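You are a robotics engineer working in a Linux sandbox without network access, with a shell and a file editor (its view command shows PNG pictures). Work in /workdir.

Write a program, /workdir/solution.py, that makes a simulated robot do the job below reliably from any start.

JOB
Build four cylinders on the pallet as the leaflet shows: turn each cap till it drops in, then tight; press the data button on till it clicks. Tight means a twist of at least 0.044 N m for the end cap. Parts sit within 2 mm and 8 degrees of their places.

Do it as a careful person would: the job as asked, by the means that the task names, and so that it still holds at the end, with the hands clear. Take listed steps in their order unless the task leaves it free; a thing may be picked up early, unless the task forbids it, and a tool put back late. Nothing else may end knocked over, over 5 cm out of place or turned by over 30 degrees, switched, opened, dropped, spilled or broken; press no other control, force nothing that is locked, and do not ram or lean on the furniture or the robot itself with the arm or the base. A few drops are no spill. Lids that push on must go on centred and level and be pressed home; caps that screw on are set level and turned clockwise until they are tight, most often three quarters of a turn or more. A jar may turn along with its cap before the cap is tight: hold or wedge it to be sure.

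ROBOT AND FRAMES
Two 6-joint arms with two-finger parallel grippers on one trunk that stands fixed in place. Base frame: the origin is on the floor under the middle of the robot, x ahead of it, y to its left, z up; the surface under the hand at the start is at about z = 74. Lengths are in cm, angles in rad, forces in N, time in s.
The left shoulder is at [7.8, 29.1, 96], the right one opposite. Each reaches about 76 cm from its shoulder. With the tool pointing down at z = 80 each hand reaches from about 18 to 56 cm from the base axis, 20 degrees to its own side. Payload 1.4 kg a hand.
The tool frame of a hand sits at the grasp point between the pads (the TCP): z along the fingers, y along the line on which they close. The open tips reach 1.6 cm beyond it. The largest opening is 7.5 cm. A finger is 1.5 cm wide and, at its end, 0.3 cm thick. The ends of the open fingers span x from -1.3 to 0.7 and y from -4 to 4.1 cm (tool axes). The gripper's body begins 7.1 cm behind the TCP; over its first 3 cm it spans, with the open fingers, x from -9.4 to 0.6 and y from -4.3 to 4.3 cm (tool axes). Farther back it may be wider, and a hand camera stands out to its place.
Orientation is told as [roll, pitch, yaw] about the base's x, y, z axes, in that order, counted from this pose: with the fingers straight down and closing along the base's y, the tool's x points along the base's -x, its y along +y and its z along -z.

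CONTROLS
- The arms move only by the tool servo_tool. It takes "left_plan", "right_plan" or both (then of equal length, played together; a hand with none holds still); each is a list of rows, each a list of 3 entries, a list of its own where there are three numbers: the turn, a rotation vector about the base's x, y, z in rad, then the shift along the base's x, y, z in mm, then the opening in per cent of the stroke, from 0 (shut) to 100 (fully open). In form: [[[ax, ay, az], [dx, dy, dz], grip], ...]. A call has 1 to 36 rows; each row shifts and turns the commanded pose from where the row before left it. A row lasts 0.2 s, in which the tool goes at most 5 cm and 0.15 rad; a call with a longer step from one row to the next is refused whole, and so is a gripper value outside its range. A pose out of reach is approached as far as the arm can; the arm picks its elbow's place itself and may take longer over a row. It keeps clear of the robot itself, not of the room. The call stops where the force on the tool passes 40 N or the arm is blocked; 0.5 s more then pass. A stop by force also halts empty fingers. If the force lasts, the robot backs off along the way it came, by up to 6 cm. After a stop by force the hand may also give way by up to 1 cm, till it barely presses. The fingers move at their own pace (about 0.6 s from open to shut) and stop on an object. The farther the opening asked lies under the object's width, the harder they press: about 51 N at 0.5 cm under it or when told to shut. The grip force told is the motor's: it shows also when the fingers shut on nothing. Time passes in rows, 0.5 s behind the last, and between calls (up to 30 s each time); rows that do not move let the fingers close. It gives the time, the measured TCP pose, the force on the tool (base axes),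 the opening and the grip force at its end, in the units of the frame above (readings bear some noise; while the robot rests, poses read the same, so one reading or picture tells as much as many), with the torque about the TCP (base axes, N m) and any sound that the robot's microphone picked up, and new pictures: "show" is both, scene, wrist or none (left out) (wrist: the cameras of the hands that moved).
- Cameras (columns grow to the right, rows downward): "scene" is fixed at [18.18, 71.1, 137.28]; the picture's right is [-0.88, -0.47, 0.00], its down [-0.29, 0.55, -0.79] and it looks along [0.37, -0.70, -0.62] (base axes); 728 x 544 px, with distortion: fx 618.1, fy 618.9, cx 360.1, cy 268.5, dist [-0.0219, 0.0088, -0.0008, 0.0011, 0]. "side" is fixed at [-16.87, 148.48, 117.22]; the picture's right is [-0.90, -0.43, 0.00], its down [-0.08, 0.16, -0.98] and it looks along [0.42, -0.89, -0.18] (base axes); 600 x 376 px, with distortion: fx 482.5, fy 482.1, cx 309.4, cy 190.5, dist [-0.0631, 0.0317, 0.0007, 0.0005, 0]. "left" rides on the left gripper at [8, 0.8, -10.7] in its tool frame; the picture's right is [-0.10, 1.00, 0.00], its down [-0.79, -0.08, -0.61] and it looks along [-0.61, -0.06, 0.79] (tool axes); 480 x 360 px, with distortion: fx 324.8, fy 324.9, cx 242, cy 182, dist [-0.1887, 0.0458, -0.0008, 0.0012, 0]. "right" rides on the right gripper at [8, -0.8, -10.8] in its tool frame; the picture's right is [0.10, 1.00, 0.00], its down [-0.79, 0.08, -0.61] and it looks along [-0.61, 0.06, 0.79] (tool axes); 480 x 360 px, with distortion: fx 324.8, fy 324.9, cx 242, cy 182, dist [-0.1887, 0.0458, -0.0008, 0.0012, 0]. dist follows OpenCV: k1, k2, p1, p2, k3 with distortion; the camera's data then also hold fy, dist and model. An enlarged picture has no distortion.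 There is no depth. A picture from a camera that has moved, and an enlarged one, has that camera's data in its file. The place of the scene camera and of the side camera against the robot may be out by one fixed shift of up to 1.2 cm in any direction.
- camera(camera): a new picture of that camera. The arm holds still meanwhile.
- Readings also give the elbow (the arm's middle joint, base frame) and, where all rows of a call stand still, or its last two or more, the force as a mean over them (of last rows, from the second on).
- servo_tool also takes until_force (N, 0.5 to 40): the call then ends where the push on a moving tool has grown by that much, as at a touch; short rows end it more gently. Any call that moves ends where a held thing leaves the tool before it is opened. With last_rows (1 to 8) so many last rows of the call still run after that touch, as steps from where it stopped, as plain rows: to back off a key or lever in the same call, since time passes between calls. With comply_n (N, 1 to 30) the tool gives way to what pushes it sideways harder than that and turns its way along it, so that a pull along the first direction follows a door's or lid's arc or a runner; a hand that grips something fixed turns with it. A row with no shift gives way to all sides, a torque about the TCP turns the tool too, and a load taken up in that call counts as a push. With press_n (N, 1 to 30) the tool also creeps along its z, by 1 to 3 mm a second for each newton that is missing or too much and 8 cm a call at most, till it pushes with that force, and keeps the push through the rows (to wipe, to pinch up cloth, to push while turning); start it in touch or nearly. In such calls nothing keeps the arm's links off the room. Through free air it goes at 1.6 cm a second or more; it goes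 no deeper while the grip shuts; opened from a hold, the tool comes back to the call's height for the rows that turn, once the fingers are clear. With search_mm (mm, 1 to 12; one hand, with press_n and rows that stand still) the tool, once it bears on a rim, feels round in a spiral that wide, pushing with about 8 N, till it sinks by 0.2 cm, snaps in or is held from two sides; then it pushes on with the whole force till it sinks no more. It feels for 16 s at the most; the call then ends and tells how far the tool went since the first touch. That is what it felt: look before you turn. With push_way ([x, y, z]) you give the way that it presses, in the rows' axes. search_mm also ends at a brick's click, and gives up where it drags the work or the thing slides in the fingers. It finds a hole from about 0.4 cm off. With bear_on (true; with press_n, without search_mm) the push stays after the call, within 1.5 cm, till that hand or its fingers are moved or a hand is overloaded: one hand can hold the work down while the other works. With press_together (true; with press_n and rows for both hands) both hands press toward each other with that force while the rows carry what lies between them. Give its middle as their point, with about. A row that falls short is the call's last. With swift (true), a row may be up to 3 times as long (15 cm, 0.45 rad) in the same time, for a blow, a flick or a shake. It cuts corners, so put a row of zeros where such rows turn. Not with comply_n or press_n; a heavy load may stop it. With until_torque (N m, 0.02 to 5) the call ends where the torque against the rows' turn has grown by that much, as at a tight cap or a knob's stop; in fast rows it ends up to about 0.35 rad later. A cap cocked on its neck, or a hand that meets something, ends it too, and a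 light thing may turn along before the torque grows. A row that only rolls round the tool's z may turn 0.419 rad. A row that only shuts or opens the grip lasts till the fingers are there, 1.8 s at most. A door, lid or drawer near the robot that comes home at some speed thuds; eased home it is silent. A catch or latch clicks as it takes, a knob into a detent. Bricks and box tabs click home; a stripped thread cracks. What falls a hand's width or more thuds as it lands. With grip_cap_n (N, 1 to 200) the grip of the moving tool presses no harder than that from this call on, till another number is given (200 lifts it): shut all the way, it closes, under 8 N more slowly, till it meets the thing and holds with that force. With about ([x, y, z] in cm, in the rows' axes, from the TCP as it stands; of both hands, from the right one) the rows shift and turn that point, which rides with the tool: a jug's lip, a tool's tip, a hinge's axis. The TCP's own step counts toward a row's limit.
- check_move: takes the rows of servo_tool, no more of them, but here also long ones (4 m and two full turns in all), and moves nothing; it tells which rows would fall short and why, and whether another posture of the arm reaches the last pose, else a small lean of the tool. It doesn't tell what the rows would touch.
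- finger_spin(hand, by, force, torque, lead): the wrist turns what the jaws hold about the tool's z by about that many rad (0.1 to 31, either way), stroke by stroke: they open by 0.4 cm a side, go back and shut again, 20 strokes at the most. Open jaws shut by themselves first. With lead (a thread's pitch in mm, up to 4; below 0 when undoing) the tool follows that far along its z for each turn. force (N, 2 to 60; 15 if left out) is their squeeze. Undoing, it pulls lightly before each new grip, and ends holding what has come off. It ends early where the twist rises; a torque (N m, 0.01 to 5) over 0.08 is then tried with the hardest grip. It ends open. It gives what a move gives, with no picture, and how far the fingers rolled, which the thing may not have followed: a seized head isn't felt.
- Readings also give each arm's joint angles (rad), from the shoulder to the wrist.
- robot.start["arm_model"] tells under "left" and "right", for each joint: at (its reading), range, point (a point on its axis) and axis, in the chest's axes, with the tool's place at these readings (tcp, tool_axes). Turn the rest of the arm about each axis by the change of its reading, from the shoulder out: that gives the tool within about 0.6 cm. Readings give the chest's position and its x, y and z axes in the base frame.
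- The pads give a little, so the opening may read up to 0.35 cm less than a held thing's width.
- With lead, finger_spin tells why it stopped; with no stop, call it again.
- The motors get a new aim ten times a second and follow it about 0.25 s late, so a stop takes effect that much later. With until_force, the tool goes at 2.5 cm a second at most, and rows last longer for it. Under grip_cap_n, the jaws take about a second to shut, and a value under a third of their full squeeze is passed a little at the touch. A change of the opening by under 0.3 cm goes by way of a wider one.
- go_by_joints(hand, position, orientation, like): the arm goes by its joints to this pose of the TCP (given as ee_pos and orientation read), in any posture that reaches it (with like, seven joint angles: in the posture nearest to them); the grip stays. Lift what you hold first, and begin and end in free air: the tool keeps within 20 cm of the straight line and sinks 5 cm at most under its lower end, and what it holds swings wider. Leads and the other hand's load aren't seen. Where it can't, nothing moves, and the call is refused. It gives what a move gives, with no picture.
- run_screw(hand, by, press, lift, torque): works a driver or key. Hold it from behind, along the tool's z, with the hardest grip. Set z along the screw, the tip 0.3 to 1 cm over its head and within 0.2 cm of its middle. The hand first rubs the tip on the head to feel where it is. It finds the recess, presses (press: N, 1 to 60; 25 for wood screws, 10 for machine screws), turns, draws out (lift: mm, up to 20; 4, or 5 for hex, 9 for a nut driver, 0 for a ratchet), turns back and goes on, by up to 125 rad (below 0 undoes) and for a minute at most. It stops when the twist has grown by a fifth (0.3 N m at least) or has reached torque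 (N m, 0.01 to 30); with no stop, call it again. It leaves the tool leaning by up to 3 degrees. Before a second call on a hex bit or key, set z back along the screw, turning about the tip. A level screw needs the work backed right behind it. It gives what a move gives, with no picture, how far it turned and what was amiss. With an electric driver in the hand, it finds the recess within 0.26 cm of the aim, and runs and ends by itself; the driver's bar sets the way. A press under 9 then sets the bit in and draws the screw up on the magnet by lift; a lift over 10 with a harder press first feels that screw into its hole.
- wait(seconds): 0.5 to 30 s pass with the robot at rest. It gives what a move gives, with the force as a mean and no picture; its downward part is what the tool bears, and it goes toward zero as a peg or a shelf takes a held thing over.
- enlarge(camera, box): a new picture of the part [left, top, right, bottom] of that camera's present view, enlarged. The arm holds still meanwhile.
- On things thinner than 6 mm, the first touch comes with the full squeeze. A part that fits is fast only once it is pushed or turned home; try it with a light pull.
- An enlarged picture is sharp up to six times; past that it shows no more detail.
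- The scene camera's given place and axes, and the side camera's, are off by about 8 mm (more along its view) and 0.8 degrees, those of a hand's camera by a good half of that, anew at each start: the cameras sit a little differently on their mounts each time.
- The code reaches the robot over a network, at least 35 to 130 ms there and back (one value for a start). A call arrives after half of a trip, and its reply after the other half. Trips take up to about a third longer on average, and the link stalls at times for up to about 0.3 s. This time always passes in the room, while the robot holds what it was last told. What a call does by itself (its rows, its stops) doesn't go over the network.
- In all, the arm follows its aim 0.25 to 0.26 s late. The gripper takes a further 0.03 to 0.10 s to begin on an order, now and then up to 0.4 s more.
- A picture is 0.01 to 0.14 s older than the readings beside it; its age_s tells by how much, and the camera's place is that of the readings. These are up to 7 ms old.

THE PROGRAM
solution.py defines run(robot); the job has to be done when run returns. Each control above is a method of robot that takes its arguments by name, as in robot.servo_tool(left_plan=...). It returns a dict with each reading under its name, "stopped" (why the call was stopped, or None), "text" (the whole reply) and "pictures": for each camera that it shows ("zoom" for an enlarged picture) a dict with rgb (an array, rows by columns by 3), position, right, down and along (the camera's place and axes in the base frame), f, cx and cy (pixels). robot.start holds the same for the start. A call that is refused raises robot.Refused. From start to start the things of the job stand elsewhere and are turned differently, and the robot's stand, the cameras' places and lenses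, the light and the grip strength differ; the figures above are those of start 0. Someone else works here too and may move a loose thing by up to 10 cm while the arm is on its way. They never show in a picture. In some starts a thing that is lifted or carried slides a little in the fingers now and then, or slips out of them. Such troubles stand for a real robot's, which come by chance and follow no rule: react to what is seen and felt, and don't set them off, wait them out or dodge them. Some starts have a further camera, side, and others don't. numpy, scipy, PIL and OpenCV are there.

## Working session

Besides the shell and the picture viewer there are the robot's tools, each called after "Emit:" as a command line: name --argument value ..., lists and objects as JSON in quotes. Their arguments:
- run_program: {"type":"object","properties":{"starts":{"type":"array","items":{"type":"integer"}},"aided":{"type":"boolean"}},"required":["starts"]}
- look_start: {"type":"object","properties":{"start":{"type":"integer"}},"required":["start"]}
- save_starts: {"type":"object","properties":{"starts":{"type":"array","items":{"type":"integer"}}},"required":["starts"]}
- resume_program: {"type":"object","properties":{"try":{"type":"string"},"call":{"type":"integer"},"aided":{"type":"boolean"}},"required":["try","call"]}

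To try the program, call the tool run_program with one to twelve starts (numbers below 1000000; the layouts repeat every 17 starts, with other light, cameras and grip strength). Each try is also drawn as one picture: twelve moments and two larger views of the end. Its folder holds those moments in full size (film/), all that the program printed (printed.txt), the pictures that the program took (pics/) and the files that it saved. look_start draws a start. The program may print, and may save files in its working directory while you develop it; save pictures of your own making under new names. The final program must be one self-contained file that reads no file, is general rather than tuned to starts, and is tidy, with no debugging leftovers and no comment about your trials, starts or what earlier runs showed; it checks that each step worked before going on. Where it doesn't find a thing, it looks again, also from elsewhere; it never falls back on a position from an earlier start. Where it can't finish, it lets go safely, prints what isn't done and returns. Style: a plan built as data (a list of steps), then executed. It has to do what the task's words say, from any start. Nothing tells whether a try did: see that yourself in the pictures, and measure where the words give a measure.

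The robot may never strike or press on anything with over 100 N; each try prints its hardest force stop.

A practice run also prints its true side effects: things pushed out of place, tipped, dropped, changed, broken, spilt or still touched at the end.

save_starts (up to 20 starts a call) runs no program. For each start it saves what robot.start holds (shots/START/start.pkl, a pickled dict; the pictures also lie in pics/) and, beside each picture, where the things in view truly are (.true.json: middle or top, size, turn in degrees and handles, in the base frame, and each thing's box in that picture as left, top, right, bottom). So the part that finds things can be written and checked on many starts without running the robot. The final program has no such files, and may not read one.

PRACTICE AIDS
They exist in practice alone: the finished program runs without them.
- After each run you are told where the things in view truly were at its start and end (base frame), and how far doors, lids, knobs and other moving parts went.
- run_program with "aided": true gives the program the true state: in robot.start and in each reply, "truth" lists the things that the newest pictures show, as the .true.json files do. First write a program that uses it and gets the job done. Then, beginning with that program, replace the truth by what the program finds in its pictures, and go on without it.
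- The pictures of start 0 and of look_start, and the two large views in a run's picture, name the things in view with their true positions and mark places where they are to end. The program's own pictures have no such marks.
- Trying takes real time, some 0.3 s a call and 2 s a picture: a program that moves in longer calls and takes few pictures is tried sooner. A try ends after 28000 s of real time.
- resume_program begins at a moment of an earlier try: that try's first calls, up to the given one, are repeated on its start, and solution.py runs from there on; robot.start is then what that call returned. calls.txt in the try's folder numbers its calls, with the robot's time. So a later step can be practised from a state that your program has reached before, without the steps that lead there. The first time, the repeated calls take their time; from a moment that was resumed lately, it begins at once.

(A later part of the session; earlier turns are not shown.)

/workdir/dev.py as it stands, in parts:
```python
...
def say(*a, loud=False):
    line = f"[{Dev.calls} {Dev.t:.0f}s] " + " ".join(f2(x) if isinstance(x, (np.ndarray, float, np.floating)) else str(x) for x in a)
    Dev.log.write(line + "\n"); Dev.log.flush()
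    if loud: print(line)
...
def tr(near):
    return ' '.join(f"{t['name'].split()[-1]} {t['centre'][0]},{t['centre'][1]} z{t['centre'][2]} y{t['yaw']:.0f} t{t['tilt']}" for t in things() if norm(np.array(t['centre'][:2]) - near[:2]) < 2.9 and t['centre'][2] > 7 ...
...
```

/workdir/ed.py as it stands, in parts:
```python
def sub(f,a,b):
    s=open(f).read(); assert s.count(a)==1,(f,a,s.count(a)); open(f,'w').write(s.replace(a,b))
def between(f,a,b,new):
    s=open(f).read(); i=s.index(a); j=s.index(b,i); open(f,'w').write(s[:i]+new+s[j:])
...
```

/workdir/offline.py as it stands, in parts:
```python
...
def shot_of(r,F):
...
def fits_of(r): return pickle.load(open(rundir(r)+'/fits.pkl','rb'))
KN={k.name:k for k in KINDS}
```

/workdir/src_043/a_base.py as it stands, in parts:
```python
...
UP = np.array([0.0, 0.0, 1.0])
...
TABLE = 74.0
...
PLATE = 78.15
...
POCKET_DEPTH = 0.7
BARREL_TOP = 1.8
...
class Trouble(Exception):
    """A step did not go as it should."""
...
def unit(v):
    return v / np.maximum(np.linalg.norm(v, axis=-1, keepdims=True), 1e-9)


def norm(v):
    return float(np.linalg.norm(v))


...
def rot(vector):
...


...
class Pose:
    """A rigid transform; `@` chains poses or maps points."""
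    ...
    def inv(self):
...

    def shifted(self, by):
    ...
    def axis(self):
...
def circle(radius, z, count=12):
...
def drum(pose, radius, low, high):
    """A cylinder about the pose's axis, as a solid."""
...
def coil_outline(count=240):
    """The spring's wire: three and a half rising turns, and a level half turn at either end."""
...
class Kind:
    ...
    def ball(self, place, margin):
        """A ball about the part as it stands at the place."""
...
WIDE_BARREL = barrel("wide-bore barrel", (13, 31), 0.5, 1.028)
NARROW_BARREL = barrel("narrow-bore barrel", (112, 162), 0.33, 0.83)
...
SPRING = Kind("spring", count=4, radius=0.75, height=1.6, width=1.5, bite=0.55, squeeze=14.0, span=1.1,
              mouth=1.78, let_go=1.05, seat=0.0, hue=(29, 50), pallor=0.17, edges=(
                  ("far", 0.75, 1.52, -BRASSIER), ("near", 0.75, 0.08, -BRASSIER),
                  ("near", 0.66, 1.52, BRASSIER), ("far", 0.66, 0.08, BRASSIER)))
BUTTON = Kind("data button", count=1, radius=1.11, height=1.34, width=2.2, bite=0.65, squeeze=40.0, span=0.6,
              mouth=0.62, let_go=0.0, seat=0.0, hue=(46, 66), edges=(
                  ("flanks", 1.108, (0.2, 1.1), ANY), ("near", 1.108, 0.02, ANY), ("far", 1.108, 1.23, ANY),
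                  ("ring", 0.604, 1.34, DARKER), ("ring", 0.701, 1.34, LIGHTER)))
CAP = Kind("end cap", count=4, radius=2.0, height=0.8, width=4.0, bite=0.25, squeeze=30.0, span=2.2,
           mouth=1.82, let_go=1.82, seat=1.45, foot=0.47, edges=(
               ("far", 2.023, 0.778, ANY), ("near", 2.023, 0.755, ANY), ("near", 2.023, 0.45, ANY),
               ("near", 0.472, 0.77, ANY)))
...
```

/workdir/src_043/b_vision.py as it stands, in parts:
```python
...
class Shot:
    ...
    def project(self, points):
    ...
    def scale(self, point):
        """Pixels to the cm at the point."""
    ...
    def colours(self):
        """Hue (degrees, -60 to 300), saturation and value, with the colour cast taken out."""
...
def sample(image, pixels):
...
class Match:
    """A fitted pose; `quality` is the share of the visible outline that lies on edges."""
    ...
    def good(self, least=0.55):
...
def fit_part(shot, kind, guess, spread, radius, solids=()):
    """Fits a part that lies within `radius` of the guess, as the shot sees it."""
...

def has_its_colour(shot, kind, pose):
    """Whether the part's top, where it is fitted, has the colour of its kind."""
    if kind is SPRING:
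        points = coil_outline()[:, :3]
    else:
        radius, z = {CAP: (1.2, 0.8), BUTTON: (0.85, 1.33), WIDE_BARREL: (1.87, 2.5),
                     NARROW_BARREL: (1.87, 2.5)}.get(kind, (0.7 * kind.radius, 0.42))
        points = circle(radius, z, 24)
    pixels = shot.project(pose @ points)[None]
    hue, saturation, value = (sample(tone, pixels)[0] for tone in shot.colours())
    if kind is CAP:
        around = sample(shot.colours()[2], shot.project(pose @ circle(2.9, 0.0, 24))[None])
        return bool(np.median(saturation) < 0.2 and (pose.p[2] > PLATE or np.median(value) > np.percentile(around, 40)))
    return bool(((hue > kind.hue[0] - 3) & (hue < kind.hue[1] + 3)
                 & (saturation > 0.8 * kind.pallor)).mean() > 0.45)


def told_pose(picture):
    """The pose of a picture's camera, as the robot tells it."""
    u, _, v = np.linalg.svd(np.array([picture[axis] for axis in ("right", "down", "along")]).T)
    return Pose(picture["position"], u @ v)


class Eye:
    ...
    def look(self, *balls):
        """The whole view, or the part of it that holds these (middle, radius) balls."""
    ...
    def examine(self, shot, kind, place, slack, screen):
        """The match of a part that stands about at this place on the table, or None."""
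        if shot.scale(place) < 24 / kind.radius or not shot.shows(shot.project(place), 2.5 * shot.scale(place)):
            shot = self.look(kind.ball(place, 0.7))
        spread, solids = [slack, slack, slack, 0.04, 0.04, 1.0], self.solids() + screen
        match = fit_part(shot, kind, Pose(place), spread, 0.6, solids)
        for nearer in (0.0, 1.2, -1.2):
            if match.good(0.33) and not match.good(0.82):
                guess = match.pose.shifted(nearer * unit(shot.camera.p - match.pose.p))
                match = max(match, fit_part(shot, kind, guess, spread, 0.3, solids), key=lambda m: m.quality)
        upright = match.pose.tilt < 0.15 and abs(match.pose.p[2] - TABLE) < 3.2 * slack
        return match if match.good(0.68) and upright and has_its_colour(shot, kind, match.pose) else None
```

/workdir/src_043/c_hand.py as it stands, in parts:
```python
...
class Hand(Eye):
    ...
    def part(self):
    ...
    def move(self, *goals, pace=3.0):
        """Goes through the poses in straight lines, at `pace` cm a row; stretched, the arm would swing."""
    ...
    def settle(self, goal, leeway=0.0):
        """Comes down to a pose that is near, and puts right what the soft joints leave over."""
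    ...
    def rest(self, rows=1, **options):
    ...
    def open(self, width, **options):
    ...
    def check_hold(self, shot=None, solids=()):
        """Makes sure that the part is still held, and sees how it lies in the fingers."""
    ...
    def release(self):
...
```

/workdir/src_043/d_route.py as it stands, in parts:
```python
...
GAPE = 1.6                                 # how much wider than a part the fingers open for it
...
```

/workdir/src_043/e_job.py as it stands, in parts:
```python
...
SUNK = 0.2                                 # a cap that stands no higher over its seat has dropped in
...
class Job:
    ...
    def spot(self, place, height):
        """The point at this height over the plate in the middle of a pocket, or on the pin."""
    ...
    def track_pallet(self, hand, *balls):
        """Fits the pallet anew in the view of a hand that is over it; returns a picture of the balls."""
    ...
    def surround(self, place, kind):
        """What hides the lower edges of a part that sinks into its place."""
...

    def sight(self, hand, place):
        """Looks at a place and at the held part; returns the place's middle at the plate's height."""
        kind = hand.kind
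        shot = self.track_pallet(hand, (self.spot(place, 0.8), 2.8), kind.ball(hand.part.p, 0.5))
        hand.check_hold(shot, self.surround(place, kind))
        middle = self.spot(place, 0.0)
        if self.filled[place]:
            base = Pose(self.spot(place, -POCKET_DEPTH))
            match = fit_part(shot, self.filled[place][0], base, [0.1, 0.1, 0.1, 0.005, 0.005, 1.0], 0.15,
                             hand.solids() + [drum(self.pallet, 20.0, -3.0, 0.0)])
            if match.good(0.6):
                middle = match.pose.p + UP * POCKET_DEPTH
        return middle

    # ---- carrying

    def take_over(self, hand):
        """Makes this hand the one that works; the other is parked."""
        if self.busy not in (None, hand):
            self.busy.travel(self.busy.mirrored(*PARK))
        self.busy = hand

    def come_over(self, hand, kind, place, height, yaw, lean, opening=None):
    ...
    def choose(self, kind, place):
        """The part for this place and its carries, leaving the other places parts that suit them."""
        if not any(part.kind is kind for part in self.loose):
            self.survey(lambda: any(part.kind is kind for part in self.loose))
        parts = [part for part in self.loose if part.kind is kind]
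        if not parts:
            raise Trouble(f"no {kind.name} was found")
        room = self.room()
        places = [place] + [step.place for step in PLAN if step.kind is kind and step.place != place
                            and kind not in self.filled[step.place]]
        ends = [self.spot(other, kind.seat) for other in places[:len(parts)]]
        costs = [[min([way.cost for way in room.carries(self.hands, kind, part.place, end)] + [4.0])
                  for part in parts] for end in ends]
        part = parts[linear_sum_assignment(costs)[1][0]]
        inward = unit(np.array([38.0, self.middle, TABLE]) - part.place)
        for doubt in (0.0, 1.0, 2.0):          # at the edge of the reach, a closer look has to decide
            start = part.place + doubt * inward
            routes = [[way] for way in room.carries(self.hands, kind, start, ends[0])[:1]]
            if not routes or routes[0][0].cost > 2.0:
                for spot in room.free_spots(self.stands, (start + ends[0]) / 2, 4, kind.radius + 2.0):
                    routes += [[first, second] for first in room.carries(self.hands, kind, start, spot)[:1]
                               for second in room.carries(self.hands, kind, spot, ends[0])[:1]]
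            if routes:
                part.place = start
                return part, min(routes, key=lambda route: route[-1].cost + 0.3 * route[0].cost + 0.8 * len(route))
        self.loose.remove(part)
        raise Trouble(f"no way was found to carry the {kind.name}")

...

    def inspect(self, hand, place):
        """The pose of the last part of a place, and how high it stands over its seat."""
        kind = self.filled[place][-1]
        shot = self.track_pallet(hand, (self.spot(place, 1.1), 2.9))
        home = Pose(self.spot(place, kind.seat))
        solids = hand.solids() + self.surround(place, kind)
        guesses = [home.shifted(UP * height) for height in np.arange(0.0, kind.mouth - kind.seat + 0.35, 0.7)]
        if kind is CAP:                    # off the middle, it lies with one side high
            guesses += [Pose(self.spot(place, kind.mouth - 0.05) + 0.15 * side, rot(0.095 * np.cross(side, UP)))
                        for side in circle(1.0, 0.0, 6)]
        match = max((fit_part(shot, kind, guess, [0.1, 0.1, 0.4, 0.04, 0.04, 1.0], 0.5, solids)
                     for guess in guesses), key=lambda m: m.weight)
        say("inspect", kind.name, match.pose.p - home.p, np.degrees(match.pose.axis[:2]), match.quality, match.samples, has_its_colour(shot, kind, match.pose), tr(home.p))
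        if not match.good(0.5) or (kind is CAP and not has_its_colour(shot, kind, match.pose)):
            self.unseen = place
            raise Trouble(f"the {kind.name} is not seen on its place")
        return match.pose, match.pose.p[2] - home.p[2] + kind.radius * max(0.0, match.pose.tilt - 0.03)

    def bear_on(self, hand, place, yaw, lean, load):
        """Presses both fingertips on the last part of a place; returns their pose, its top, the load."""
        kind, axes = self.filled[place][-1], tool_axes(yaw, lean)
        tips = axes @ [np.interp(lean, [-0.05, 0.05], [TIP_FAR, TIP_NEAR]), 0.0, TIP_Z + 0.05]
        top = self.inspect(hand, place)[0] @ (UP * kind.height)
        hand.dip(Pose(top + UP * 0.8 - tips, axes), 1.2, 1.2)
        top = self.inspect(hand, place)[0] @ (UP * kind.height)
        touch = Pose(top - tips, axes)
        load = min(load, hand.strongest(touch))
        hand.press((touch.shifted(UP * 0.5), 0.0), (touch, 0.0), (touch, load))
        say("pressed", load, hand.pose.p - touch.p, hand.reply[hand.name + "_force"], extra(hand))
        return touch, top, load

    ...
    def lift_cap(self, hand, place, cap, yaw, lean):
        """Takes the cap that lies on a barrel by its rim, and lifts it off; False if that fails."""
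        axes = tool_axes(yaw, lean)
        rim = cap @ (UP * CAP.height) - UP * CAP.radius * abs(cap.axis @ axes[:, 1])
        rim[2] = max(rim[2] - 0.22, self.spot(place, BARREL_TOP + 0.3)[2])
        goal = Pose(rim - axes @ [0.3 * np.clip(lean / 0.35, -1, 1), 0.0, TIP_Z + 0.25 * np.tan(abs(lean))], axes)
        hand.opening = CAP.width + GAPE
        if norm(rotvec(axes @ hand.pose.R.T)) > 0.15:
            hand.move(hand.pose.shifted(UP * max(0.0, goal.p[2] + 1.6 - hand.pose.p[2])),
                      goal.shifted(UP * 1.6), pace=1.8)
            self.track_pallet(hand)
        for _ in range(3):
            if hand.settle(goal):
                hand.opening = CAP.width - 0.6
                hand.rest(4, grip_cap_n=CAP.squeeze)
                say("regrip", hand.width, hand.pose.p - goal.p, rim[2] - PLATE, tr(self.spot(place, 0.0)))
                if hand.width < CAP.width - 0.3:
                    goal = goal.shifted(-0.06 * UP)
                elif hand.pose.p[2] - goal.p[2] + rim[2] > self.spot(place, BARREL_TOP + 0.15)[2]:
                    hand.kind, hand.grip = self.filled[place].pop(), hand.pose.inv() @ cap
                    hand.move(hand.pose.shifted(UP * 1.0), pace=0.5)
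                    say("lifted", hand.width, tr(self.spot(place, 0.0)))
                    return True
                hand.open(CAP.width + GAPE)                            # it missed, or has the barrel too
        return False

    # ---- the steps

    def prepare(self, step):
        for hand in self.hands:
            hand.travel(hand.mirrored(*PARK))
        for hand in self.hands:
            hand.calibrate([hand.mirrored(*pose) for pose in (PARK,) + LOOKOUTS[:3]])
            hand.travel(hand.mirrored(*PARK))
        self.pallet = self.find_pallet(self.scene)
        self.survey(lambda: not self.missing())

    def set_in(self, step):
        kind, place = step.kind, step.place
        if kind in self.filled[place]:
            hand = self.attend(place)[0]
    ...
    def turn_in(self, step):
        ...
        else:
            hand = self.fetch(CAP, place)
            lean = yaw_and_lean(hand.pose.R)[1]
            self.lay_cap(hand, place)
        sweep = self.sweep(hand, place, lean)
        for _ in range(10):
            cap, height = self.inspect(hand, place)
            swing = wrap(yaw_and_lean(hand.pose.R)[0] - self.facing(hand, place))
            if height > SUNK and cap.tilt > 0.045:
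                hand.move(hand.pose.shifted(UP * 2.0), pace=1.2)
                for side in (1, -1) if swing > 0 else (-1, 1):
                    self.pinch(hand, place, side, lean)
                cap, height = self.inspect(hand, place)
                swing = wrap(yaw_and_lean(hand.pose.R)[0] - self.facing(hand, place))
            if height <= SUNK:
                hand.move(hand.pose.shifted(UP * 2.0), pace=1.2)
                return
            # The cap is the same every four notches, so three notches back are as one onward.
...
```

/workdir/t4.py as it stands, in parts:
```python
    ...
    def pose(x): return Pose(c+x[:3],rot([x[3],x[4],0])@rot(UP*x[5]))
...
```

```bash
cd /workdir && cat offline.py; echo ------; cat an13.py; echo ------; cat mk.sh; cat build.py; ls src; cat src/*dev* 2>/dev/null | head -150
```

```text
"""helpers to use src/ offline"""
import glob,json,pickle,os
src=''.join(open(f).read() for f in sorted(glob.glob('/workdir/src/[a-z]_*.py')))
exec(compile(src,'src','exec'))
def pic(run,n):
    f=glob.glob(f'{run}/pics/{n:03d}_*.json')[0]; p=json.load(open(f)); p['rgb']=cv2.imread(f[:-4]+'png')[:,:,::-1]; return p
def campose(p):
    u,_,v=np.linalg.svd(np.array([p[a] for a in ('right','down','along')]).T); return Pose(p['position'],u@v)
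def draw(shot,outline,pose,solids=(),image=None,k=2):
    im=cv2.resize(shot.rgb,None,fx=k,fy=k).astype(np.uint8)[:,:,::-1].copy()
    pts,px,n,c=visible_part(shot,outline,pose,solids)
    if len(px):
        d=nearest_edges(shot.rgb if image is None else image,px,n,c,2.5)
        for a,e in zip(px,d): cv2.circle(im,tuple(int(q) for q in (a*k+(k-1)/2).round()),k,(255,255,0) if abs(e)<1.1 else (255,0,255),-1)
    return im
def rundir(r): return sorted(glob.glob(f'/workdir/runs/{r}*'),key=len)[0]
@functools.lru_cache(None)
def picmap(r):
    d=rundir(r); calls=[int(l.split()[0]) for l in open(d+'/calls.txt') if l.split()[-1]=='enlarge']; pics=sorted(glob.glob(d+'/pics/*_zoom.json'),key=lambda f:int(os.path.basename(f).split('_')[0]))
    return dict(zip(calls[::-1],pics[::-1]))
def shot_of(r,F):
    f=picmap(r)[F['call']]; p=json.load(open(f)); p['rgb']=cv2.imread(f[:-4]+'png')[:,:,::-1]; return Shot(p,Pose(*F['cam']))
def fits_of(r): return pickle.load(open(rundir(r)+'/fits.pkl','rb'))
KN={k.name:k for k in KINDS}
------
import sys
exec(open('offline.py').read())
from mont import mont
ims=[]
for a in sys.argv[1:]:
    r,c=a.split(':'); c=int(c)
    Fs=[f for f in fits_of(r) if f['call']==c and f['kind']!='pallet']
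    s=shot_of(r,Fs[0])
    im=cv2.resize(s.rgb,None,fx=2,fy=2,interpolation=cv2.INTER_CUBIC).clip(0,255).astype(np.uint8)[:,:,::-1].copy()
    best={}
    for F in Fs:
        if F['q']>=best.get(F['kind'],{'q':-1})['q']: best[F['kind']]=F
    for F in best.values():
        k=KN[F['kind']]; P=Pose(*F['pose'])
        pts,px,n,cu=visible_part(s,k.outline(P.inv()@s.camera.p),P,k.solids(P)+F['solids'])
        d=nearest_edges(s.rgb,px,n,cu,2.5)
        for p,e in zip(px,d): cv2.circle(im,tuple(int(q) for q in (p*2+0.5).round()),2,(255,255,0) if abs(e)<1.1 else (255,0,255),-1)
    cv2.putText(im,a,(5,25),0,0.8,(255,0,255),2)
    ims.append(im)
mont(ims,'m.png',2,0.85)
------
# mk.sh LAST MOST LONGEST [RUN CALL]
( echo "LAST=$1; MOST=$2; LONGEST=$3"; cat y1.py ) > x.py; shift 3; python3 build.py x.py "$@" noov
"""build.py final | build.py exp.py [RUN CALL] [noov]"""
import sys,glob,pickle,base64
src=''.join(open(f).read() for f in sorted(glob.glob('/workdir/src/[a-z]_*.py')))
open('/workdir/solution.py','w').write('def run(robot): print("BUILD FAILED")\n'); a=sys.argv[1:]
ov='noov' not in a; a=[x for x in a if x!='noov']
import re
if a[0]=='final': src=re.sub(r'(?m)^ *say\(.*\n','',src)
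else:
    state,call='',0
    if len(a)>1:
        S=pickle.load(open(sorted(glob.glob(f'/workdir/runs/{a[1]}*/snaps.pkl'),key=len)[0],'rb')); call=int(a[2]); state=base64.b64encode(pickle.dumps(S[call])).decode(); print('resume',S[call][0])
    src+=f'\nSTATE="{state}"\nCALL0={call}\nOVERLAYS={ov}\n'+open('/workdir/dev.py').read()+open(a[0]).read()
compile(src,'s','exec'); open('/workdir/solution.py','w').write(src)
a_base.py
b_vision.py
c_hand.py
d_route.py
e_job.py
```

```bash
cd /workdir && cat dev.py y1.py ed.py
```

```text
# ======================================================================= DEVELOPMENT ONLY
import pickle, base64, time, sys
class Watchdog(BaseException): pass
class Dev:
    most = 300; longest = 1500; began = time.monotonic()
    calls = CALL0; t = 0.0; log = open("log.txt", "w"); snaps = {}; fits = []; robot = None; truth = None; places = []
def f2(v, n=2): return str(np.round(np.asarray(v, float), n).tolist()).replace(" ", "")
def say(*a, loud=False):
    line = f"[{Dev.calls} {Dev.t:.0f}s] " + " ".join(f2(x) if isinstance(x, (np.ndarray, float, np.floating)) else str(x) for x in a)
    Dev.log.write(line + "\n"); Dev.log.flush()
    if loud: print(line)
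class Logged:
    def __init__(s, robot): s.r = robot; s.start = robot.start; s.Refused = robot.Refused; Dev.truth = robot.start.get("truth")
    def __getattr__(s, name):
        def call(**kw):
            if Dev.calls - CALL0 > Dev.most or time.monotonic() - Dev.began > Dev.longest: raise Watchdog("WATCHDOG")
            r = getattr(s.r, name)(**kw); Dev.calls += 1; Dev.t = r.get("t", Dev.t); Dev.truth = r.get("truth", Dev.truth)
            for h in ("left", "right"):
                if h + "_plan" in kw or kw.get("hand") == h:
                    p = kw.get(h + "_plan", [[[0] * 3] * 3]); extra = [l for l in r["text"].split("\n") if not l.startswith(("t:", "left_", "right_", "chest", "left j", "right j", "truth"))]
                    say("   ", h[0], len(p), "d", np.sum([x[1] for x in p], 0) / 10, "w", np.sum([x[0] for x in p], 0), "->", f2(r[h + "_ee_pos"]), "F", f2(r.get(h + "_mean force", r[h + "_force"]), 1), "T", f2(r[h + "_wrist_torque"]),
                        "g", r[h + "_grip_width"], r[h + "_grasp_force"], {k: v for k, v in kw.items() if "plan" not in k} or "", " | ".join(extra)[:400])
            for t in things():
                c = np.array(t["centre"]); key = t["name"]
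                if any(k in key for k in ("barrel", "piston", "spring", "cap", "data", "pallet")) and (c[2] < 75.45 or "pallet" in key or t.get("tilt", 0) > 25):
                    if not any(k == key and norm(c - p) < 1.0 for k, p in Dev.places): Dev.places.append((key, c)); say("PLACE", key, c, t.get("tilt"))
            if name == "enlarge": r["pictures"]["zoom"]["call"] = Dev.calls
            return r
        return call
_shot_init = Shot.__init__
def _si(s, picture, camera): _shot_init(s, picture, camera); s.call = picture.get("call", 0)
Shot.__init__ = _si
def overlay(shot, name, *items, k=2):
    im = cv2.resize(shot.rgb, None, fx=k, fy=k).astype(np.uint8)[:, :, ::-1].copy()
    for outline, pose, solids, image in items:
        pts, px, n, c = visible_part(shot, outline, pose, solids)
        if len(px):
            d = nearest_edges(shot.rgb if image is None else image, px, n, c, 2.5)
            for a, e in zip(px, d): cv2.circle(im, tuple(int(q) for q in (a * k + (k - 1) / 2).round()), k, (255, 255, 0) if abs(e) < 1.1 else (255, 0, 255), -1)
    cv2.imwrite(f"o{shot.call:03d}_{name}.jpg", im)
_fit_part, _fit_pallet = fit_part, fit_pallet
def fit_part(shot, kind, guess, spread, radius, solids=()):
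    m = _fit_part(shot, kind, guess, spread, radius, solids)
    say("  fit", shot.call, kind.name, m.pose.p, "moved", m.pose.p - guess.p, "tilt", f2(np.degrees(m.pose.axis[:2]), 1), "q", m.quality, m.samples)
    Dev.fits.append(dict(call=shot.call, kind=kind.name, cam=(shot.camera.p, shot.camera.R), pose=(m.pose.p, m.pose.R), guess=(guess.p, guess.R), spread=spread, radius=radius, solids=list(solids), q=m.quality))
    if OVERLAYS: overlay(shot, kind.name.replace(" ", "_"), (kind.outline(m.pose.inv() @ shot.camera.p), m.pose, kind.solids(m.pose) + list(solids), None))
    return m
def fit_pallet(shots, filled, guess, spread, reach, solids=()):
    m = _fit_pallet(shots, filled, guess, spread, reach, solids); shot = shots[0]
    say("  fit", shot.call, "pallet", m.pose.p, "moved", m.pose.p - guess.p, "yaw", np.degrees(bearing(m.pose.R[:, 0])), "tilt", f2(np.degrees(m.pose.axis[:2]), 1), "q", m.quality, m.samples)
    Dev.fits.append(dict(call=shot.call, kind="pallet", cam=(shot.camera.p, shot.camera.R), pose=(m.pose.p, m.pose.R), guess=(guess.p, guess.R), spread=spread, radius=reach, solids=list(solids), q=m.quality, filled=[[k.name for k in f] for f in filled]))
    if OVERLAYS: overlay(shot, "pallet", (pallet_outline(filled, m.pose.inv() @ shot.camera.p), m.pose, pallet_solids(m.pose, filled) + list(solids), None))
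    return m
def _pack(o):
    if isinstance(o, Kind): return ("K", o.name)
    if isinstance(o, Hand): return int(o.name == "right")
    if isinstance(o, Pose): return ("P", o.p, o.R)
    if isinstance(o, list): return [_pack(x) for x in o]
    if isinstance(o, tuple): return ("T", [_pack(x) for x in o])
    if isinstance(o, dict): return {k: _pack(v) for k, v in o.items() if k not in ("robot", "reply", "hands", "scene") and not callable(v)}
    if o.__class__.__name__ == "Loose": return ("L", _pack(dict(o.__dict__)))
    return o
def _unpack(o):
    if isinstance(o, tuple):
        if o[0] == "K": return next(k for k in KINDS if k.name == o[1])
        if o[0] == "P": return Pose(o[1], o[2])
        if o[0] == "L": return Loose(**_unpack(o[1]))
        return tuple(_unpack(x) for x in o[1])
    if isinstance(o, list): return [_unpack(x) for x in o]
    if isinstance(o, dict): return {k: _unpack(v) for k, v in o.items()}
    return o
def snap(job, label=""):
    Dev.snaps[Dev.calls] = (label, _pack(dict(job.__dict__)), [_pack(dict(h.__dict__)) for h in job.hands], _pack(dict(job.scene.__dict__))); say("SNAP", label)
    pickle.dump(Dev.snaps, open("snaps.pkl", "wb")); pickle.dump(Dev.fits, open("fits.pkl", "wb"))
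def restore(cls, robot):
    label, j, hs, sc = pickle.loads(base64.b64decode(STATE))
    job = cls.__new__(cls); job.__dict__.update(_unpack(j)); job.hands = []
    for d in hs:
        h = Hand.__new__(Hand); h.__dict__.update(_unpack(d)); h.robot = robot; job.hands.append(h)
    job.scene = Eye.__new__(Eye); job.scene.__dict__.update(_unpack(sc)); job.scene.robot = robot
    job.busy = None if job.busy is None else job.hands[job.busy]
    r = robot.r.wait(seconds=0.5); Dev.calls += 1
    for h in job.hands: h.note(r)
    return job, label
def things():
    T = Dev.truth or []; return T['things'] if isinstance(T, dict) else T
def tr(near):
    return ' '.join(f"{t['name'].split()[-1]} {t['centre'][0]},{t['centre'][1]} z{t['centre'][2]} y{t['yaw']:.0f} t{t['tilt']}" for t in things() if norm(np.array(t['centre'][:2]) - near[:2]) < 2.9 and t['centre'][2] > 77 and ('cap' in t['name'] or 'barrel' in t['name']))
def extra(h): return ' | '.join(l for l in h.reply['text'].split('\n') if not l.startswith(("t:", "left_", "right_", "chest", "left j", "right j", "truth")))[:250]
_level = Hand.level
def _lv(h, seen, z):
    r = _level(h, seen, z); q = h.reply[h.name + "_joint angles"]
    say("  level", h.name[0], "q", f2(q, 3), "offs", f2(np.degrees(h.offsets), 1), "skew", f2(np.degrees(rotvec(h.skew)), 2), "sag", h.sag, "P" if z == PLATE else "T"); return r
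Hand.level = _lv
import os
def run(robot):
    robot=Logged(robot); Dev.most=MOST; Dev.longest=LONGEST
    job,first=restore(Job,robot) if STATE else (Job(robot),0)
    try:
        for n in range(first,LAST):
            snap(job,n); say('STEP',n,PLAN[n])
            t=job.carry_out(PLAN[n])
            if t: say('GAVE UP',n,PLAN[n],t,loud=True); break
            if n==0: say('pallet',job.pallet.p,job.middle,[k.name for k in job.missing()],' '.join(f"{p.kind.name[:3]}{f2(p.place[:2],0)}" for p in job.loose))
        else: snap(job,LAST)
        job.finish()
    finally: say('real',time.monotonic()-Dev.began,'cpu',time.process_time(),loud=True); pickle.dump(Dev.fits, open("fits.pkl", "wb"))
def sub(f,a,b):
    s=open(f).read(); assert s.count(a)==1,(f,a,s.count(a)); open(f,'w').write(s.replace(a,b))
def between(f,a,b,new):
    s=open(f).read(); i=s.index(a); j=s.index(b,i); open(f,'w').write(s[:i]+new+s[j:])
A,B,C,D,J=['/workdir/src/'+x for x in ('a_base.py','b_vision.py','c_hand.py','d_route.py','e_job.py')]
```

```bash
cd /workdir && cat > an20.py <<'E'
exec(open('offline.py').read())
import re,sys
out=[]
for d in sorted(glob.glob('runs/04[34]_*')):
    r=os.path.basename(d); Fs=fits_of(r)
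    lifted=[int(re.match(r'\[(\d+)',l)[1]) for l in open(d+'/log.txt') if ' lifted ' in l]
    for i,F in enumerate(Fs):
        if 'barrel' in F['kind'] and Fs[i-1]['kind']=='end cap' and Fs[i-1]['call']==F['call'] and (any(0<F['call']-c<4 for c in lifted) or F['q']<0.56):
            caps=[G for G in Fs[max(0,i-9):i] if G['kind']=='end cap' and G['call']==F['call']]
            cap=Pose(*max(caps,key=lambda G:G['q'])['pose'])
            s=shot_of(r,F); k=KN[F['kind']]
            g=Pose(cap.p-2.3*UP)
            m=fit_part(s,k,g,[0.15,0.15,0.2,0.03,0.03,1.0],0.3,F['solids'])
            out.append((m.quality-F['q'],r,F['call'],round(F['q'],2),round(m.quality,2),m.samples,(m.pose.p-g.p).round(2),round(m.pose.p[2]-F['guess'][0][2],2)))
for o in sorted(out,key=lambda o:-o[0])[:40]: print(round(o[0],2),*o[1:])
print(len(out))
E
python3 an20.py
```

```text
0.75 044_start62 930 0.23 0.98 62 [-0.06  0.    0.23] 1.36
0.71 043_start43 1086 0.19 0.9 59 [-0.16 -0.06  0.14] 1.22
0.7 044_start52 854 0.2 0.9 60 [ 0.14  0.02 -0.16] 1.37
0.7 043_start43 1089 0.18 0.88 59 [-0.01 -0.06  0.11] 1.02
0.7 043_start43 1092 0.2 0.9 59 [-0.03 -0.08  0.1 ] 0.93
0.65 044_start52 857 0.14 0.79 52 [ 0.32 -0.13 -0.2 ] 1.44
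0.52 044_start62 927 0.37 0.89 63 [-0.13  0.09  0.28] 1.34
0.41 044_start52 863 0.32 0.73 49 [ 0.32 -0.09 -0.19] 0.78
0.4 043_start43 1095 0.48 0.88 66 [-0.06 -0.09  0.05] 0.71
0.33 044_start62 933 0.54 0.87 62 [-0.1   0.02  0.15] 0.82
0.28 044_start52 872 0.4 0.68 53 [ 0.24 -0.08 -0.15] 0.73
0.26 044_start52 860 0.41 0.67 49 [ 0.25 -0.06 -0.15] 0.76
0.24 044_start52 866 0.46 0.69 62 [-0.08 -0.02  0.02] 0.88
0.23 043_start47 1104 0.54 0.76 55 [-0.14  0.01  0.23] 0.68
0.19 044_start52 869 0.43 0.63 62 [-0.06 -0.03  0.01] 0.85
0.18 043_start53 1051 0.55 0.72 65 [-0.01  0.07 -0.04] 0.63
0.17 044_start70 1018 0.5 0.67 66 [ 0.01 -0.05  0.16] 0.84
0.16 043_start47 1006 0.53 0.69 42 [-0.14  0.04  0.16] 0.61
0.16 043_start47 900 0.51 0.67 45 [ 0.05 -0.08  0.1 ] 0.57
0.14 043_start34 834 0.47 0.61 46 [-0.05 -0.07  0.1 ] 0.57
0.14 043_start47 1098 0.52 0.66 68 [ 0.03 -0.27 -0.04] 0.72
0.13 043_start47 1214 0.43 0.56 80 [-0.01 -0.27 -0.13] 0.19
0.11 043_start47 906 0.54 0.66 44 [0.14 0.09 0.01] 0.54
0.11 043_start34 806 0.55 0.67 51 [-0.05 -0.19  0.09] 0.63
0.1 044_start72 871 0.51 0.62 55 [ 0.12 -0.16  0.09] 0.6
0.1 044_start72 955 0.52 0.62 45 [0.06 0.05 0.  ] 0.56
0.09 044_start52 1195 0.41 0.51 77 [-0.24 -0.2  -0.16] 0.89
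0.09 044_start70 1012 0.54 0.62 64 [0.1  0.01 0.08] 0.83
0.08 043_start34 852 0.53 0.61 46 [-0.05 -0.21 -0.03] 0.45
0.07 043_start34 876 0.52 0.59 44 [ 0.06 -0.17 -0.04] 0.53
0.06 043_start53 1039 0.56 0.62 42 [ 0.17 -0.1   0.13] 0.6
0.05 043_start47 1054 0.54 0.59 44 [ 0.09 -0.04  0.08] 0.54
0.05 043_start53 870 0.5 0.55 53 [ 0.16 -0.17  0.1 ] 0.57
0.05 043_start53 896 0.51 0.56 72 [-0.02  0.08 -0.13] 0.56
0.04 043_start47 1009 0.52 0.57 69 [-0.02 -0.04  0.01] 0.74
0.04 044_start52 1192 0.38 0.42 60 [-0.01 -0.04  0.08] 1.12
0.02 044_start72 877 0.5 0.52 67 [ 0.1  -0.22  0.02] 0.72
0.02 043_start47 1101 0.54 0.56 97 [-0.16 -0.14 -0.25] 0.69
0.01 043_start46 1229 0.56 0.57 76 [-0.26 -0.15  0.11] 0.8
0.01 044_start52 1225 0.41 0.42 67 [ 0.01  0.02 -0.05] 0.98
181
```

```bash
cd /workdir && cat > an21.py <<'E'
import re,glob,numpy as np,json
rows=[]
for d in sorted(glob.glob('runs/04[234]_*')):
    L=open(d+'/log.txt').read().split('\n')
    for i,l in enumerate(L):
        m=re.search(r'regrip ([\d.]+) (\[.*?\]) ([\d.]+)',l)
        if m:
            off=json.loads(m[2]); lifted=[x for x in L[i+1:i+4] if ' lifted ' in x]
            z=re.search(r'barrel \S+ z([\d.]+)',lifted[0]) if lifted else None
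            rows.append((off[2]+float(m[3])-1.8,float(m[1]),bool(lifted),float(z[1]) if z else 0,d[5:],l[:7]))
rows.sort()
for r in rows[:24]: print(np.round(r[0],2),*r[1:])
print('...')
for r in rows[-14:]: print(np.round(r[0],2),*r[1:])
print(len(rows),np.percentile([r[0] for r in rows],[10,25,50,75,90]), 'missed',[(round(r[0],2),r[1]) for r in rows if r[1]<3.7])
E
python3 an21.py
```

```text
0.09 3.89 False 0 044_start72 [758 84
0.15 3.88 False 0 044_start52 [1513 1
0.17 3.88 True 79.3 044_start52 [850 81
0.26 3.86 True 78.7 043_start55 [823 87
0.26 3.86 True 78.7 044_start52 [1475 1
0.27 3.88 True 78.7 043_start47 [1038 1
0.28 3.84 True 78.7 044_start54 [1022 1
0.29 3.83 True 0 044_start62 [998 10
0.35 3.88 True 78.7 044_start54 [831 91
0.35 3.84 True 78.7 044_start67 [816 81
0.36 3.84 True 78.7 044_start72 [675 74
0.36 3.84 True 78.8 044_start64 [1161 1
0.36 3.89 True 78.7 044_start57 [770 84
0.36 3.89 True 78.7 044_start67 [965 99
0.37 3.84 True 78.7 042_start44 [249 23
0.37 3.84 True 78.7 043_start53 [883 11
0.37 3.88 True 78.7 044_start52 [1643 1
0.37 3.89 True 78.7 043_start55 [1011 1
0.38 3.84 True 78.7 043_start61 [676 76
0.38 3.86 True 78.7 043_start46 [959 94
0.38 3.83 True 78.7 044_start70 [1002 1
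0.38 3.84 True 78.7 044_start60 [552 60
0.38 3.87 True 78.7 044_start52 [1729 1
0.39 3.82 True 78.7 044_start72 [716 79
...
0.61 3.84 True 78.7 044_start54 [1044 1
0.62 3.82 True 78.7 044_start59 [1211 1
0.62 3.83 True 78.7 044_start62 [832 82
0.62 3.84 True 78.7 044_start54 [1057 1
0.63 3.86 True 79.1 044_start62 [923 94
0.64 3.87 True 78.7 044_start59 [1053 1
0.64 3.88 True 78.7 043_start34 [842 98
0.65 3.85 True 78.7 043_start43 [975 11
0.65 3.87 True 78.7 044_start59 [1347 1
0.65 3.89 True 78.7 043_start55 [1112 1
0.69 3.82 True 78.7 043_start34 [866 10
0.7 3.85 True 78.7 043_start41 [821 90
0.71 3.8 True 78.7 043_start53 [1084 1
1.38 3.83 True 78.7 044_start52 [1203 1
126 [0.36  0.4   0.47  0.52  0.615] missed []
```

```bash
cd /workdir && cat > an22.py <<'E'
exec(open('offline.py').read())
import re,sys
def relief(shot,pose):
    rings=np.stack([circle(r,CAP.height,36) for r in np.arange(0.65,1.8,0.04)])
    value=gaussian_filter1d(sample(shot.colours()[2],shot.project(pose@rings)),1.5,axis=0,order=1,mode='nearest')
    return np.median(np.abs(value).max(0))/0.04/np.median(sample(shot.colours()[2],shot.project(pose@rings)))
out=[]
for d in sorted(glob.glob('runs/044_*')):
    r=os.path.basename(d); Fs=fits_of(r); best={}
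    for F in Fs:
        if F['kind']=='end cap' and F['q']>0.68 and F['q']>=best.get(F['call'],{'q':0})['q']: best[F['call']]=F
    for c,F in list(best.items())[::1 if '52' in r else 3]:
        s=shot_of(r,F); P=Pose(*F['pose'])
        out.append((relief(s,P),r,c,round(F['q'],2),P.p.round(1),round(s.scale(P.p))))
for o in sorted(out,key=lambda o:-o[0])[:45]: print(round(o[0],2),*o[1:])
print(len(out),np.percentile([o[0] for o in out],[50,90]))
E
python3 an22.py
```

```text
4.95 044_start57 89 0.69 [38.5 24.7 74. ] 14
2.94 044_start52 1938 0.76 [33.6 -3.7 79.7] 62
2.94 044_start52 1930 0.82 [33.6 -3.5 79.7] 62
2.69 044_start52 1941 0.81 [33.7 -3.7 79.6] 61
2.68 044_start52 1946 0.8 [33.9 -3.7 79.6] 61
2.57 044_start52 1908 0.82 [37.3 16.6 75.7] 66
2.57 044_start52 1933 0.75 [33.6 -3.5 79.7] 62
2.5 044_start52 1915 0.74 [33.9 -3.6 81. ] 52
2.45 044_start52 1912 0.81 [33.8 -3.5 81.9] 50
2.37 044_start52 1867 0.79 [36.9 19.7 72.5] 14
2.33 044_start52 1841 0.77 [38.  16.4 73.3] 20
2.33 044_start52 1921 0.81 [33.9 -3.5 80.4] 55
2.32 044_start52 1925 0.78 [33.7 -3.4 79.6] 62
2.31 044_start52 1899 0.78 [37.9 16.3 73.1] 36
2.25 044_start52 1918 0.81 [33.8 -3.7 80.4] 54
2.18 044_start52 1901 0.76 [37.7 16.5 74. ] 66
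2.07 044_start52 1299 0.73 [67.9  5.9 73.9] 27
1.94 044_start78 89 0.7 [62.1  9.8 73.9] 14
1.89 044_start52 1880 0.78 [37.7 16.2 73.2] 18
1.67 044_start52 1390 0.79 [66.3 13.2 74.1] 39
1.43 044_start52 996 0.74 [ 63.9 -11.7  74.3] 13
1.23 044_start52 1896 0.86 [39. 17. 74.] 13
1.01 044_start52 1388 0.7 [64.7  2.4 74.5] 16
0.95 044_start52 1166 0.71 [65.4  2.3 74.1] 15
0.83 044_start59 27 0.81 [67.3 13.  73.4] 13
0.8 044_start52 1287 0.77 [64.5 12.6 74.9] 14
0.79 044_start52 22 0.73 [65.2 13.7 74.7] 13
0.65 044_start52 1839 0.69 [65.2  1.4 75.1] 13
0.64 044_start52 1257 0.8 [45.7 15.9 74.6] 13
0.64 044_start62 927 0.97 [45.3 18.8 80.8] 52
0.6 044_start67 855 0.96 [52.1 -2.1 80.5] 50
0.57 044_start52 1369 0.82 [43.9 13.5 74.4] 18
0.57 044_start78 912 0.99 [36.6 -7.  80.4] 55
0.57 044_start59 1183 0.93 [33.9  3.  80.5] 54
0.54 044_start67 1141 0.94 [ 45.3 -13.3  80.4] 54
0.53 044_start67 978 0.97 [ 52.  -13.5  80.2] 53
0.52 044_start67 969 0.96 [ 51.8 -13.3  81. ] 49
0.51 044_start72 1083 0.97 [47.5 10.9 80.4] 54
0.51 044_start54 1029 0.97 [39.6 -8.6 81.1] 52
0.51 044_start65 679 0.97 [52.7 16.  80.2] 55
0.51 044_start57 780 0.99 [48.  -6.5 80.4] 55
0.5 044_start72 638 0.96 [ 37.9 -11.6  79.6] 66
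0.5 044_start67 1156 0.99 [ 45.1 -13.2  81.4] 52
0.5 044_start54 819 0.97 [46.1 -8.9 80.5] 54
0.49 044_start67 839 0.91 [52.  -2.2 80. ] 63
535 [0.27147323 0.46292596]
```

```bash
cd /workdir && rm -rf src_044 && cp -r src src_044 && cat > e11.py <<'E'
exec(open('ed.py').read())
# plain top
between(B,'def has_its_colour','def told_pose','''def relief(shot, pose):
    """How steeply the brightness changes across a cap's face: little on its top, much on its underside."""
    rings = np.stack([circle(radius, CAP.height, 36) for radius in np.arange(0.65, 1.8, 0.04)])
    value = sample(shot.colours()[2], shot.project(pose @ rings))
    slope = gaussian_filter1d(value, 1.5, axis=0, order=1, mode="nearest") / 0.04
    return np.median(np.abs(slope).max(0)) / max(np.median(value), 1.0)


def has_its_look(shot, kind, pose):
    """Whether the part's top, where it is fitted, has the colour of its kind; a cap's is also plain."""
    if kind is SPRING:
        points = coil_outline()[:, :3]
    else:
        radius, z = {CAP: (1.2, 0.8), BUTTON: (0.85, 1.33), WIDE_BARREL: (1.87, 2.5),
                     NARROW_BARREL: (1.87, 2.5)}.get(kind, (0.7 * kind.radius, 0.42))
        points = circle(radius, z, 24)
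    pixels = shot.project(pose @ points)[None]
    hue, saturation, value = (sample(tone, pixels)[0] for tone in shot.colours())
    if kind is CAP:
        ground = sample(shot.colours()[2], shot.project(pose @ circle(2.9, 0.0, 24))[None])
        light = pose.p[2] > PLATE or np.median(value) > np.percentile(ground, 40)
        return bool(light and np.median(saturation) < 0.2 and relief(shot, pose) < 1.3)
    return bool(((hue > kind.hue[0] - 3) & (hue < kind.hue[1] + 3)
                 & (saturation > 0.8 * kind.pallor)).mean() > 0.45)


''')
sub(B,'upright and has_its_colour(','upright and has_its_look(')
between(J,'    def sight(self','    # ---- carrying','''    def fit_barrel(self, hand, place, shot, shift=0.0):
        """The match of the barrel of a place, taken to be so far off its seat."""
        guess = Pose(self.spot(place, -POCKET_DEPTH) + shift)
        return fit_part(shot, self.filled[place][0], guess, [0.1, 0.1, 0.1, 0.005, 0.005, 1.0], 0.15,
                        hand.solids() + [drum(self.pallet, 20.0, -3.0, 0.0)])

    def sight(self, hand, place):
        """Looks at a place and at the held part; returns the place's middle at the plate's height."""
        kind = hand.kind
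        shot = self.track_pallet(hand, (self.spot(place, 0.8), 2.8), kind.ball(hand.part.p, 0.5))
        hand.check_hold(shot, self.surround(place, kind))
        if self.filled[place]:
            match = self.fit_barrel(hand, place, shot)
            if match.good(0.6):
                return match.pose.p + UP * POCKET_DEPTH
        return self.spot(place, 0.0)

''')
between(J,'    def inspect(self','    def bear_on','''    def lies(self, kind, place):
        """Yields poses that a part may have on its place: first the likely ones, then the others."""
        likely = [Pose(self.spot(place, height)) for height in np.arange(kind.seat, kind.mouth + 0.35, 0.7)]
        if kind is CAP:                        # a little off the middle, it lies with one side high
            likely += [Pose(self.spot(place, kind.mouth - 0.05) + 0.15 * side, rot(0.095 * np.cross(side, UP)))
                       for side in circle(1.0, 0.0, 6)]
        yield likely
        if kind is CAP:
            yield [Pose(self.spot(place, kind.mouth) + aside) for aside in (*circle(0.6, 0.0, 8), *circle(1.1, 0.0))]

    def inspect(self, hand, place):
        """The pose of the last part of a place, and how high it stands over its seat."""
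        kind, match = self.filled[place][-1], Match(Pose())
        shot = self.track_pallet(hand, (self.spot(place, 1.1), 2.9))
        solids, seat = hand.solids() + self.surround(place, kind), self.spot(place, kind.seat)
        for guesses in self.lies(kind, place):
            if not match.good(0.68):
                matches = [fit_part(shot, kind, guess, [0.1, 0.1, 0.4, 0.04, 0.04, 1.0], 0.5, solids) for guess in guesses]
                match = max(matches + [match] * (match.samples > 0), key=lambda m: m.weight)
        say("inspect", kind.name, match.pose.p - seat, np.degrees(match.pose.axis[:2]), match.quality, match.samples, has_its_look(shot, kind, match.pose), tr(seat))
        if not match.good(0.5) or (kind is CAP and not has_its_look(shot, kind, match.pose)):
            if kind is not CAP or self.fit_barrel(hand, place, shot).good(0.6):        # a cap would hide the bore
                self.unseen = place
            raise Trouble(f"the {kind.name} is not seen on its place")
        return match.pose, match.pose.p[2] - seat[2] + kind.radius * max(0.0, match.pose.tilt - 0.03)

''')
between(J,'''                if hand.width < CAP.width - 0.3:
''','    # ---- the steps','''                if hand.width < CAP.width - 0.3:
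                    goal = goal.shifted(-0.06 * UP)
                elif hand.pose.p[2] - goal.p[2] + rim[2] > self.spot(place, BARREL_TOP + 0.25)[2]:
                    return self.raise_cap(hand, place, cap)
                hand.open(CAP.width + GAPE)                            # it missed, or has the barrel too
        return False

    def raise_cap(self, hand, place, cap):
        """Lifts the gripped cap a little; if the barrel comes along, sets both back and returns False."""
        start = hand.pose
        hand.kind, hand.grip = CAP, start.inv() @ cap
        hand.move(start.shifted(UP * 1.1), pace=0.5)
        say("lifted", hand.width, tr(self.spot(place, 0.0)))
        shot = hand.look((self.spot(place, 1.1), 2.9))
        stays, hangs = (self.fit_barrel(hand, place, shot, shift) for shift in (0.0, hand.pose.p - start.p))
        say("along", stays.quality, stays.samples, hangs.quality, hangs.samples, hand.pose.p - start.p, hangs.pose.p - stays.pose.p)
        if hangs.good(max(0.65, stays.quality + 0.27)):
            hand.move(start, pace=0.4)
            hand.release()
            return False
        self.filled[place].pop()
        return True

''')
sub(J,'''            if height > SUNK and cap.tilt > 0.045:
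''','''            if height > SUNK and cap.tilt > 0.045 and norm((cap.p - self.spot(place, 0.0))[:2]) < 0.6:
''')
between(J,'        inward = unit(','            routes = [[way]','''        inward = unit(np.array([38.0, self.middle, TABLE]) - part.place)
        outward = unit((part.place - self.pallet.p) * [1, 1, 0])
        for doubt in (0.0, inward, outward, 2 * inward, 2 * outward):      # in a tight spot, a closer look decides
            start = part.place + doubt
''')
E
python3 e11.py && grep -n has_its_colour src/*.py; sed -n '/def lift_cap/,/def prepare/p' src/e_job.py
```

```text
    def lift_cap(self, hand, place, cap, yaw, lean):
        """Takes the cap that lies on a barrel by its rim, and lifts it off; False if that fails."""
        axes = tool_axes(yaw, lean)
        rim = cap @ (UP * CAP.height) - UP * CAP.radius * abs(cap.axis @ axes[:, 1])
        rim[2] = max(rim[2] - 0.22, self.spot(place, BARREL_TOP + 0.3)[2])
        goal = Pose(rim - axes @ [0.3 * np.clip(lean / 0.35, -1, 1), 0.0, TIP_Z + 0.25 * np.tan(abs(lean))], axes)
        hand.opening = CAP.width + GAPE
        if norm(rotvec(axes @ hand.pose.R.T)) > 0.15:
            hand.move(hand.pose.shifted(UP * max(0.0, goal.p[2] + 1.6 - hand.pose.p[2])),
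                      goal.shifted(UP * 1.6), pace=1.8)
            self.track_pallet(hand)
        for _ in range(3):
            if hand.settle(goal):
                hand.opening = CAP.width - 0.6
                hand.rest(4, grip_cap_n=CAP.squeeze)
                say("regrip", hand.width, hand.pose.p - goal.p, rim[2] - PLATE, tr(self.spot(place, 0.0)))
                if hand.width < CAP.width - 0.3:
                    goal = goal.shifted(-0.06 * UP)
                elif hand.pose.p[2] - goal.p[2] + rim[2] > self.spot(place, BARREL_TOP + 0.25)[2]:
                    return self.raise_cap(hand, place, cap)
                hand.open(CAP.width + GAPE)                            # it missed, or has the barrel too
        return False

    def raise_cap(self, hand, place, cap):
        """Lifts the gripped cap a little; if the barrel comes along, sets both back and returns False."""
        start = hand.pose
        hand.kind, hand.grip = CAP, start.inv() @ cap
        hand.move(start.shifted(UP * 1.1), pace=0.5)
        say("lifted", hand.width, tr(self.spot(place, 0.0)))
        shot = hand.look((self.spot(place, 1.1), 2.9))
        stays, hangs = (self.fit_barrel(hand, place, shot, shift) for shift in (0.0, hand.pose.p - start.p))
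        say("along", stays.quality, stays.samples, hangs.quality, hangs.samples, hand.pose.p - start.p, hangs.pose.p - stays.pose.p)
        if hangs.good(max(0.65, stays.quality + 0.27)):
            hand.move(start, pace=0.4)
            hand.release()
            return False
        self.filled[place].pop()
        return True

    # ---- the steps

    def prepare(self, step):
```

```bash
cd /workdir && cat > e12.py <<'E'
exec(open('ed.py').read())
between(J,'        kind, match = self.filled[place][-1], Match(Pose())','        say("inspect"','''        kind, matches = self.filled[place][-1], []
        shot = self.track_pallet(hand, (self.spot(place, 1.1), 2.9))
        solids, seat = hand.solids() + self.surround(place, kind), self.spot(place, kind.seat)
        for guesses in self.lies(kind, place):
            matches += [fit_part(shot, kind, guess, [0.1, 0.1, 0.4, 0.04, 0.04, 1.0], 0.5, solids) for guess in guesses]
            match = max(matches, key=lambda m: m.weight)
            if match.good(0.68):
                break
''')
between(J,'''        for _ in range(3):
            if hand.settle(goal):''','    def raise_cap','''        floor = goal.p[2] - rim[2] + self.spot(place, BARREL_TOP + 0.25)[2]    # lower, they grip the barrel too
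        for _ in range(3):
            if hand.settle(goal):
                hand.opening = CAP.width - 0.6
                hand.rest(4, grip_cap_n=CAP.squeeze)
                say("regrip", hand.width, hand.pose.p - goal.p, hand.pose.p[2] - floor + 0.25, tr(self.spot(place, 0.0)))
                missed = hand.width < CAP.width - 0.3
                if not missed and hand.pose.p[2] > floor:
                    return self.raise_cap(hand, place, cap)
                goal = goal.shifted(UP * (-0.06 if missed else 0.08))
                hand.open(CAP.width + GAPE)
        return False

''')
E
python3 e12.py && cat > t20.py <<'E'
exec(open('offline.py').read())
r='044_start52'
for c in (876,):
    Fs=[f for f in fits_of(r) if f['call']==c and f['kind']=='end cap']
    s=shot_of(r,Fs[0]); home=Fs[0]['guess'][0]
    ms=[fit_part(s,CAP,Pose(home+UP*0.37+a),[0.1,0.1,0.4,0.04,0.04,1.0],0.5,Fs[0]['solids']) for a in (*circle(0.6,0,8),*circle(1.1,0))]
    m=max(ms,key=lambda m:m.weight); print(m.pose.p-home,m.quality,m.samples,np.degrees(m.pose.axis[:2]),has_its_look(s,CAP,m.pose))
E
python3 t20.py; grep -n "SNAP" runs/044_start62/log.txt | sed -n 18,22p; sh mk.sh 21 200 600 044_start62 894
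```

```text
[-0.83896361  0.07808662  0.37190223] 0.975609756097561 82 [ 3.21870968 -0.40163093] True
1739:[743 706s] SNAP 17
2022:[862 862s] SNAP 18
2136:[894 909s] SNAP 19
2244:[938 956s] SNAP 20
2357:[969 999s] SNAP 21
resume 19
```

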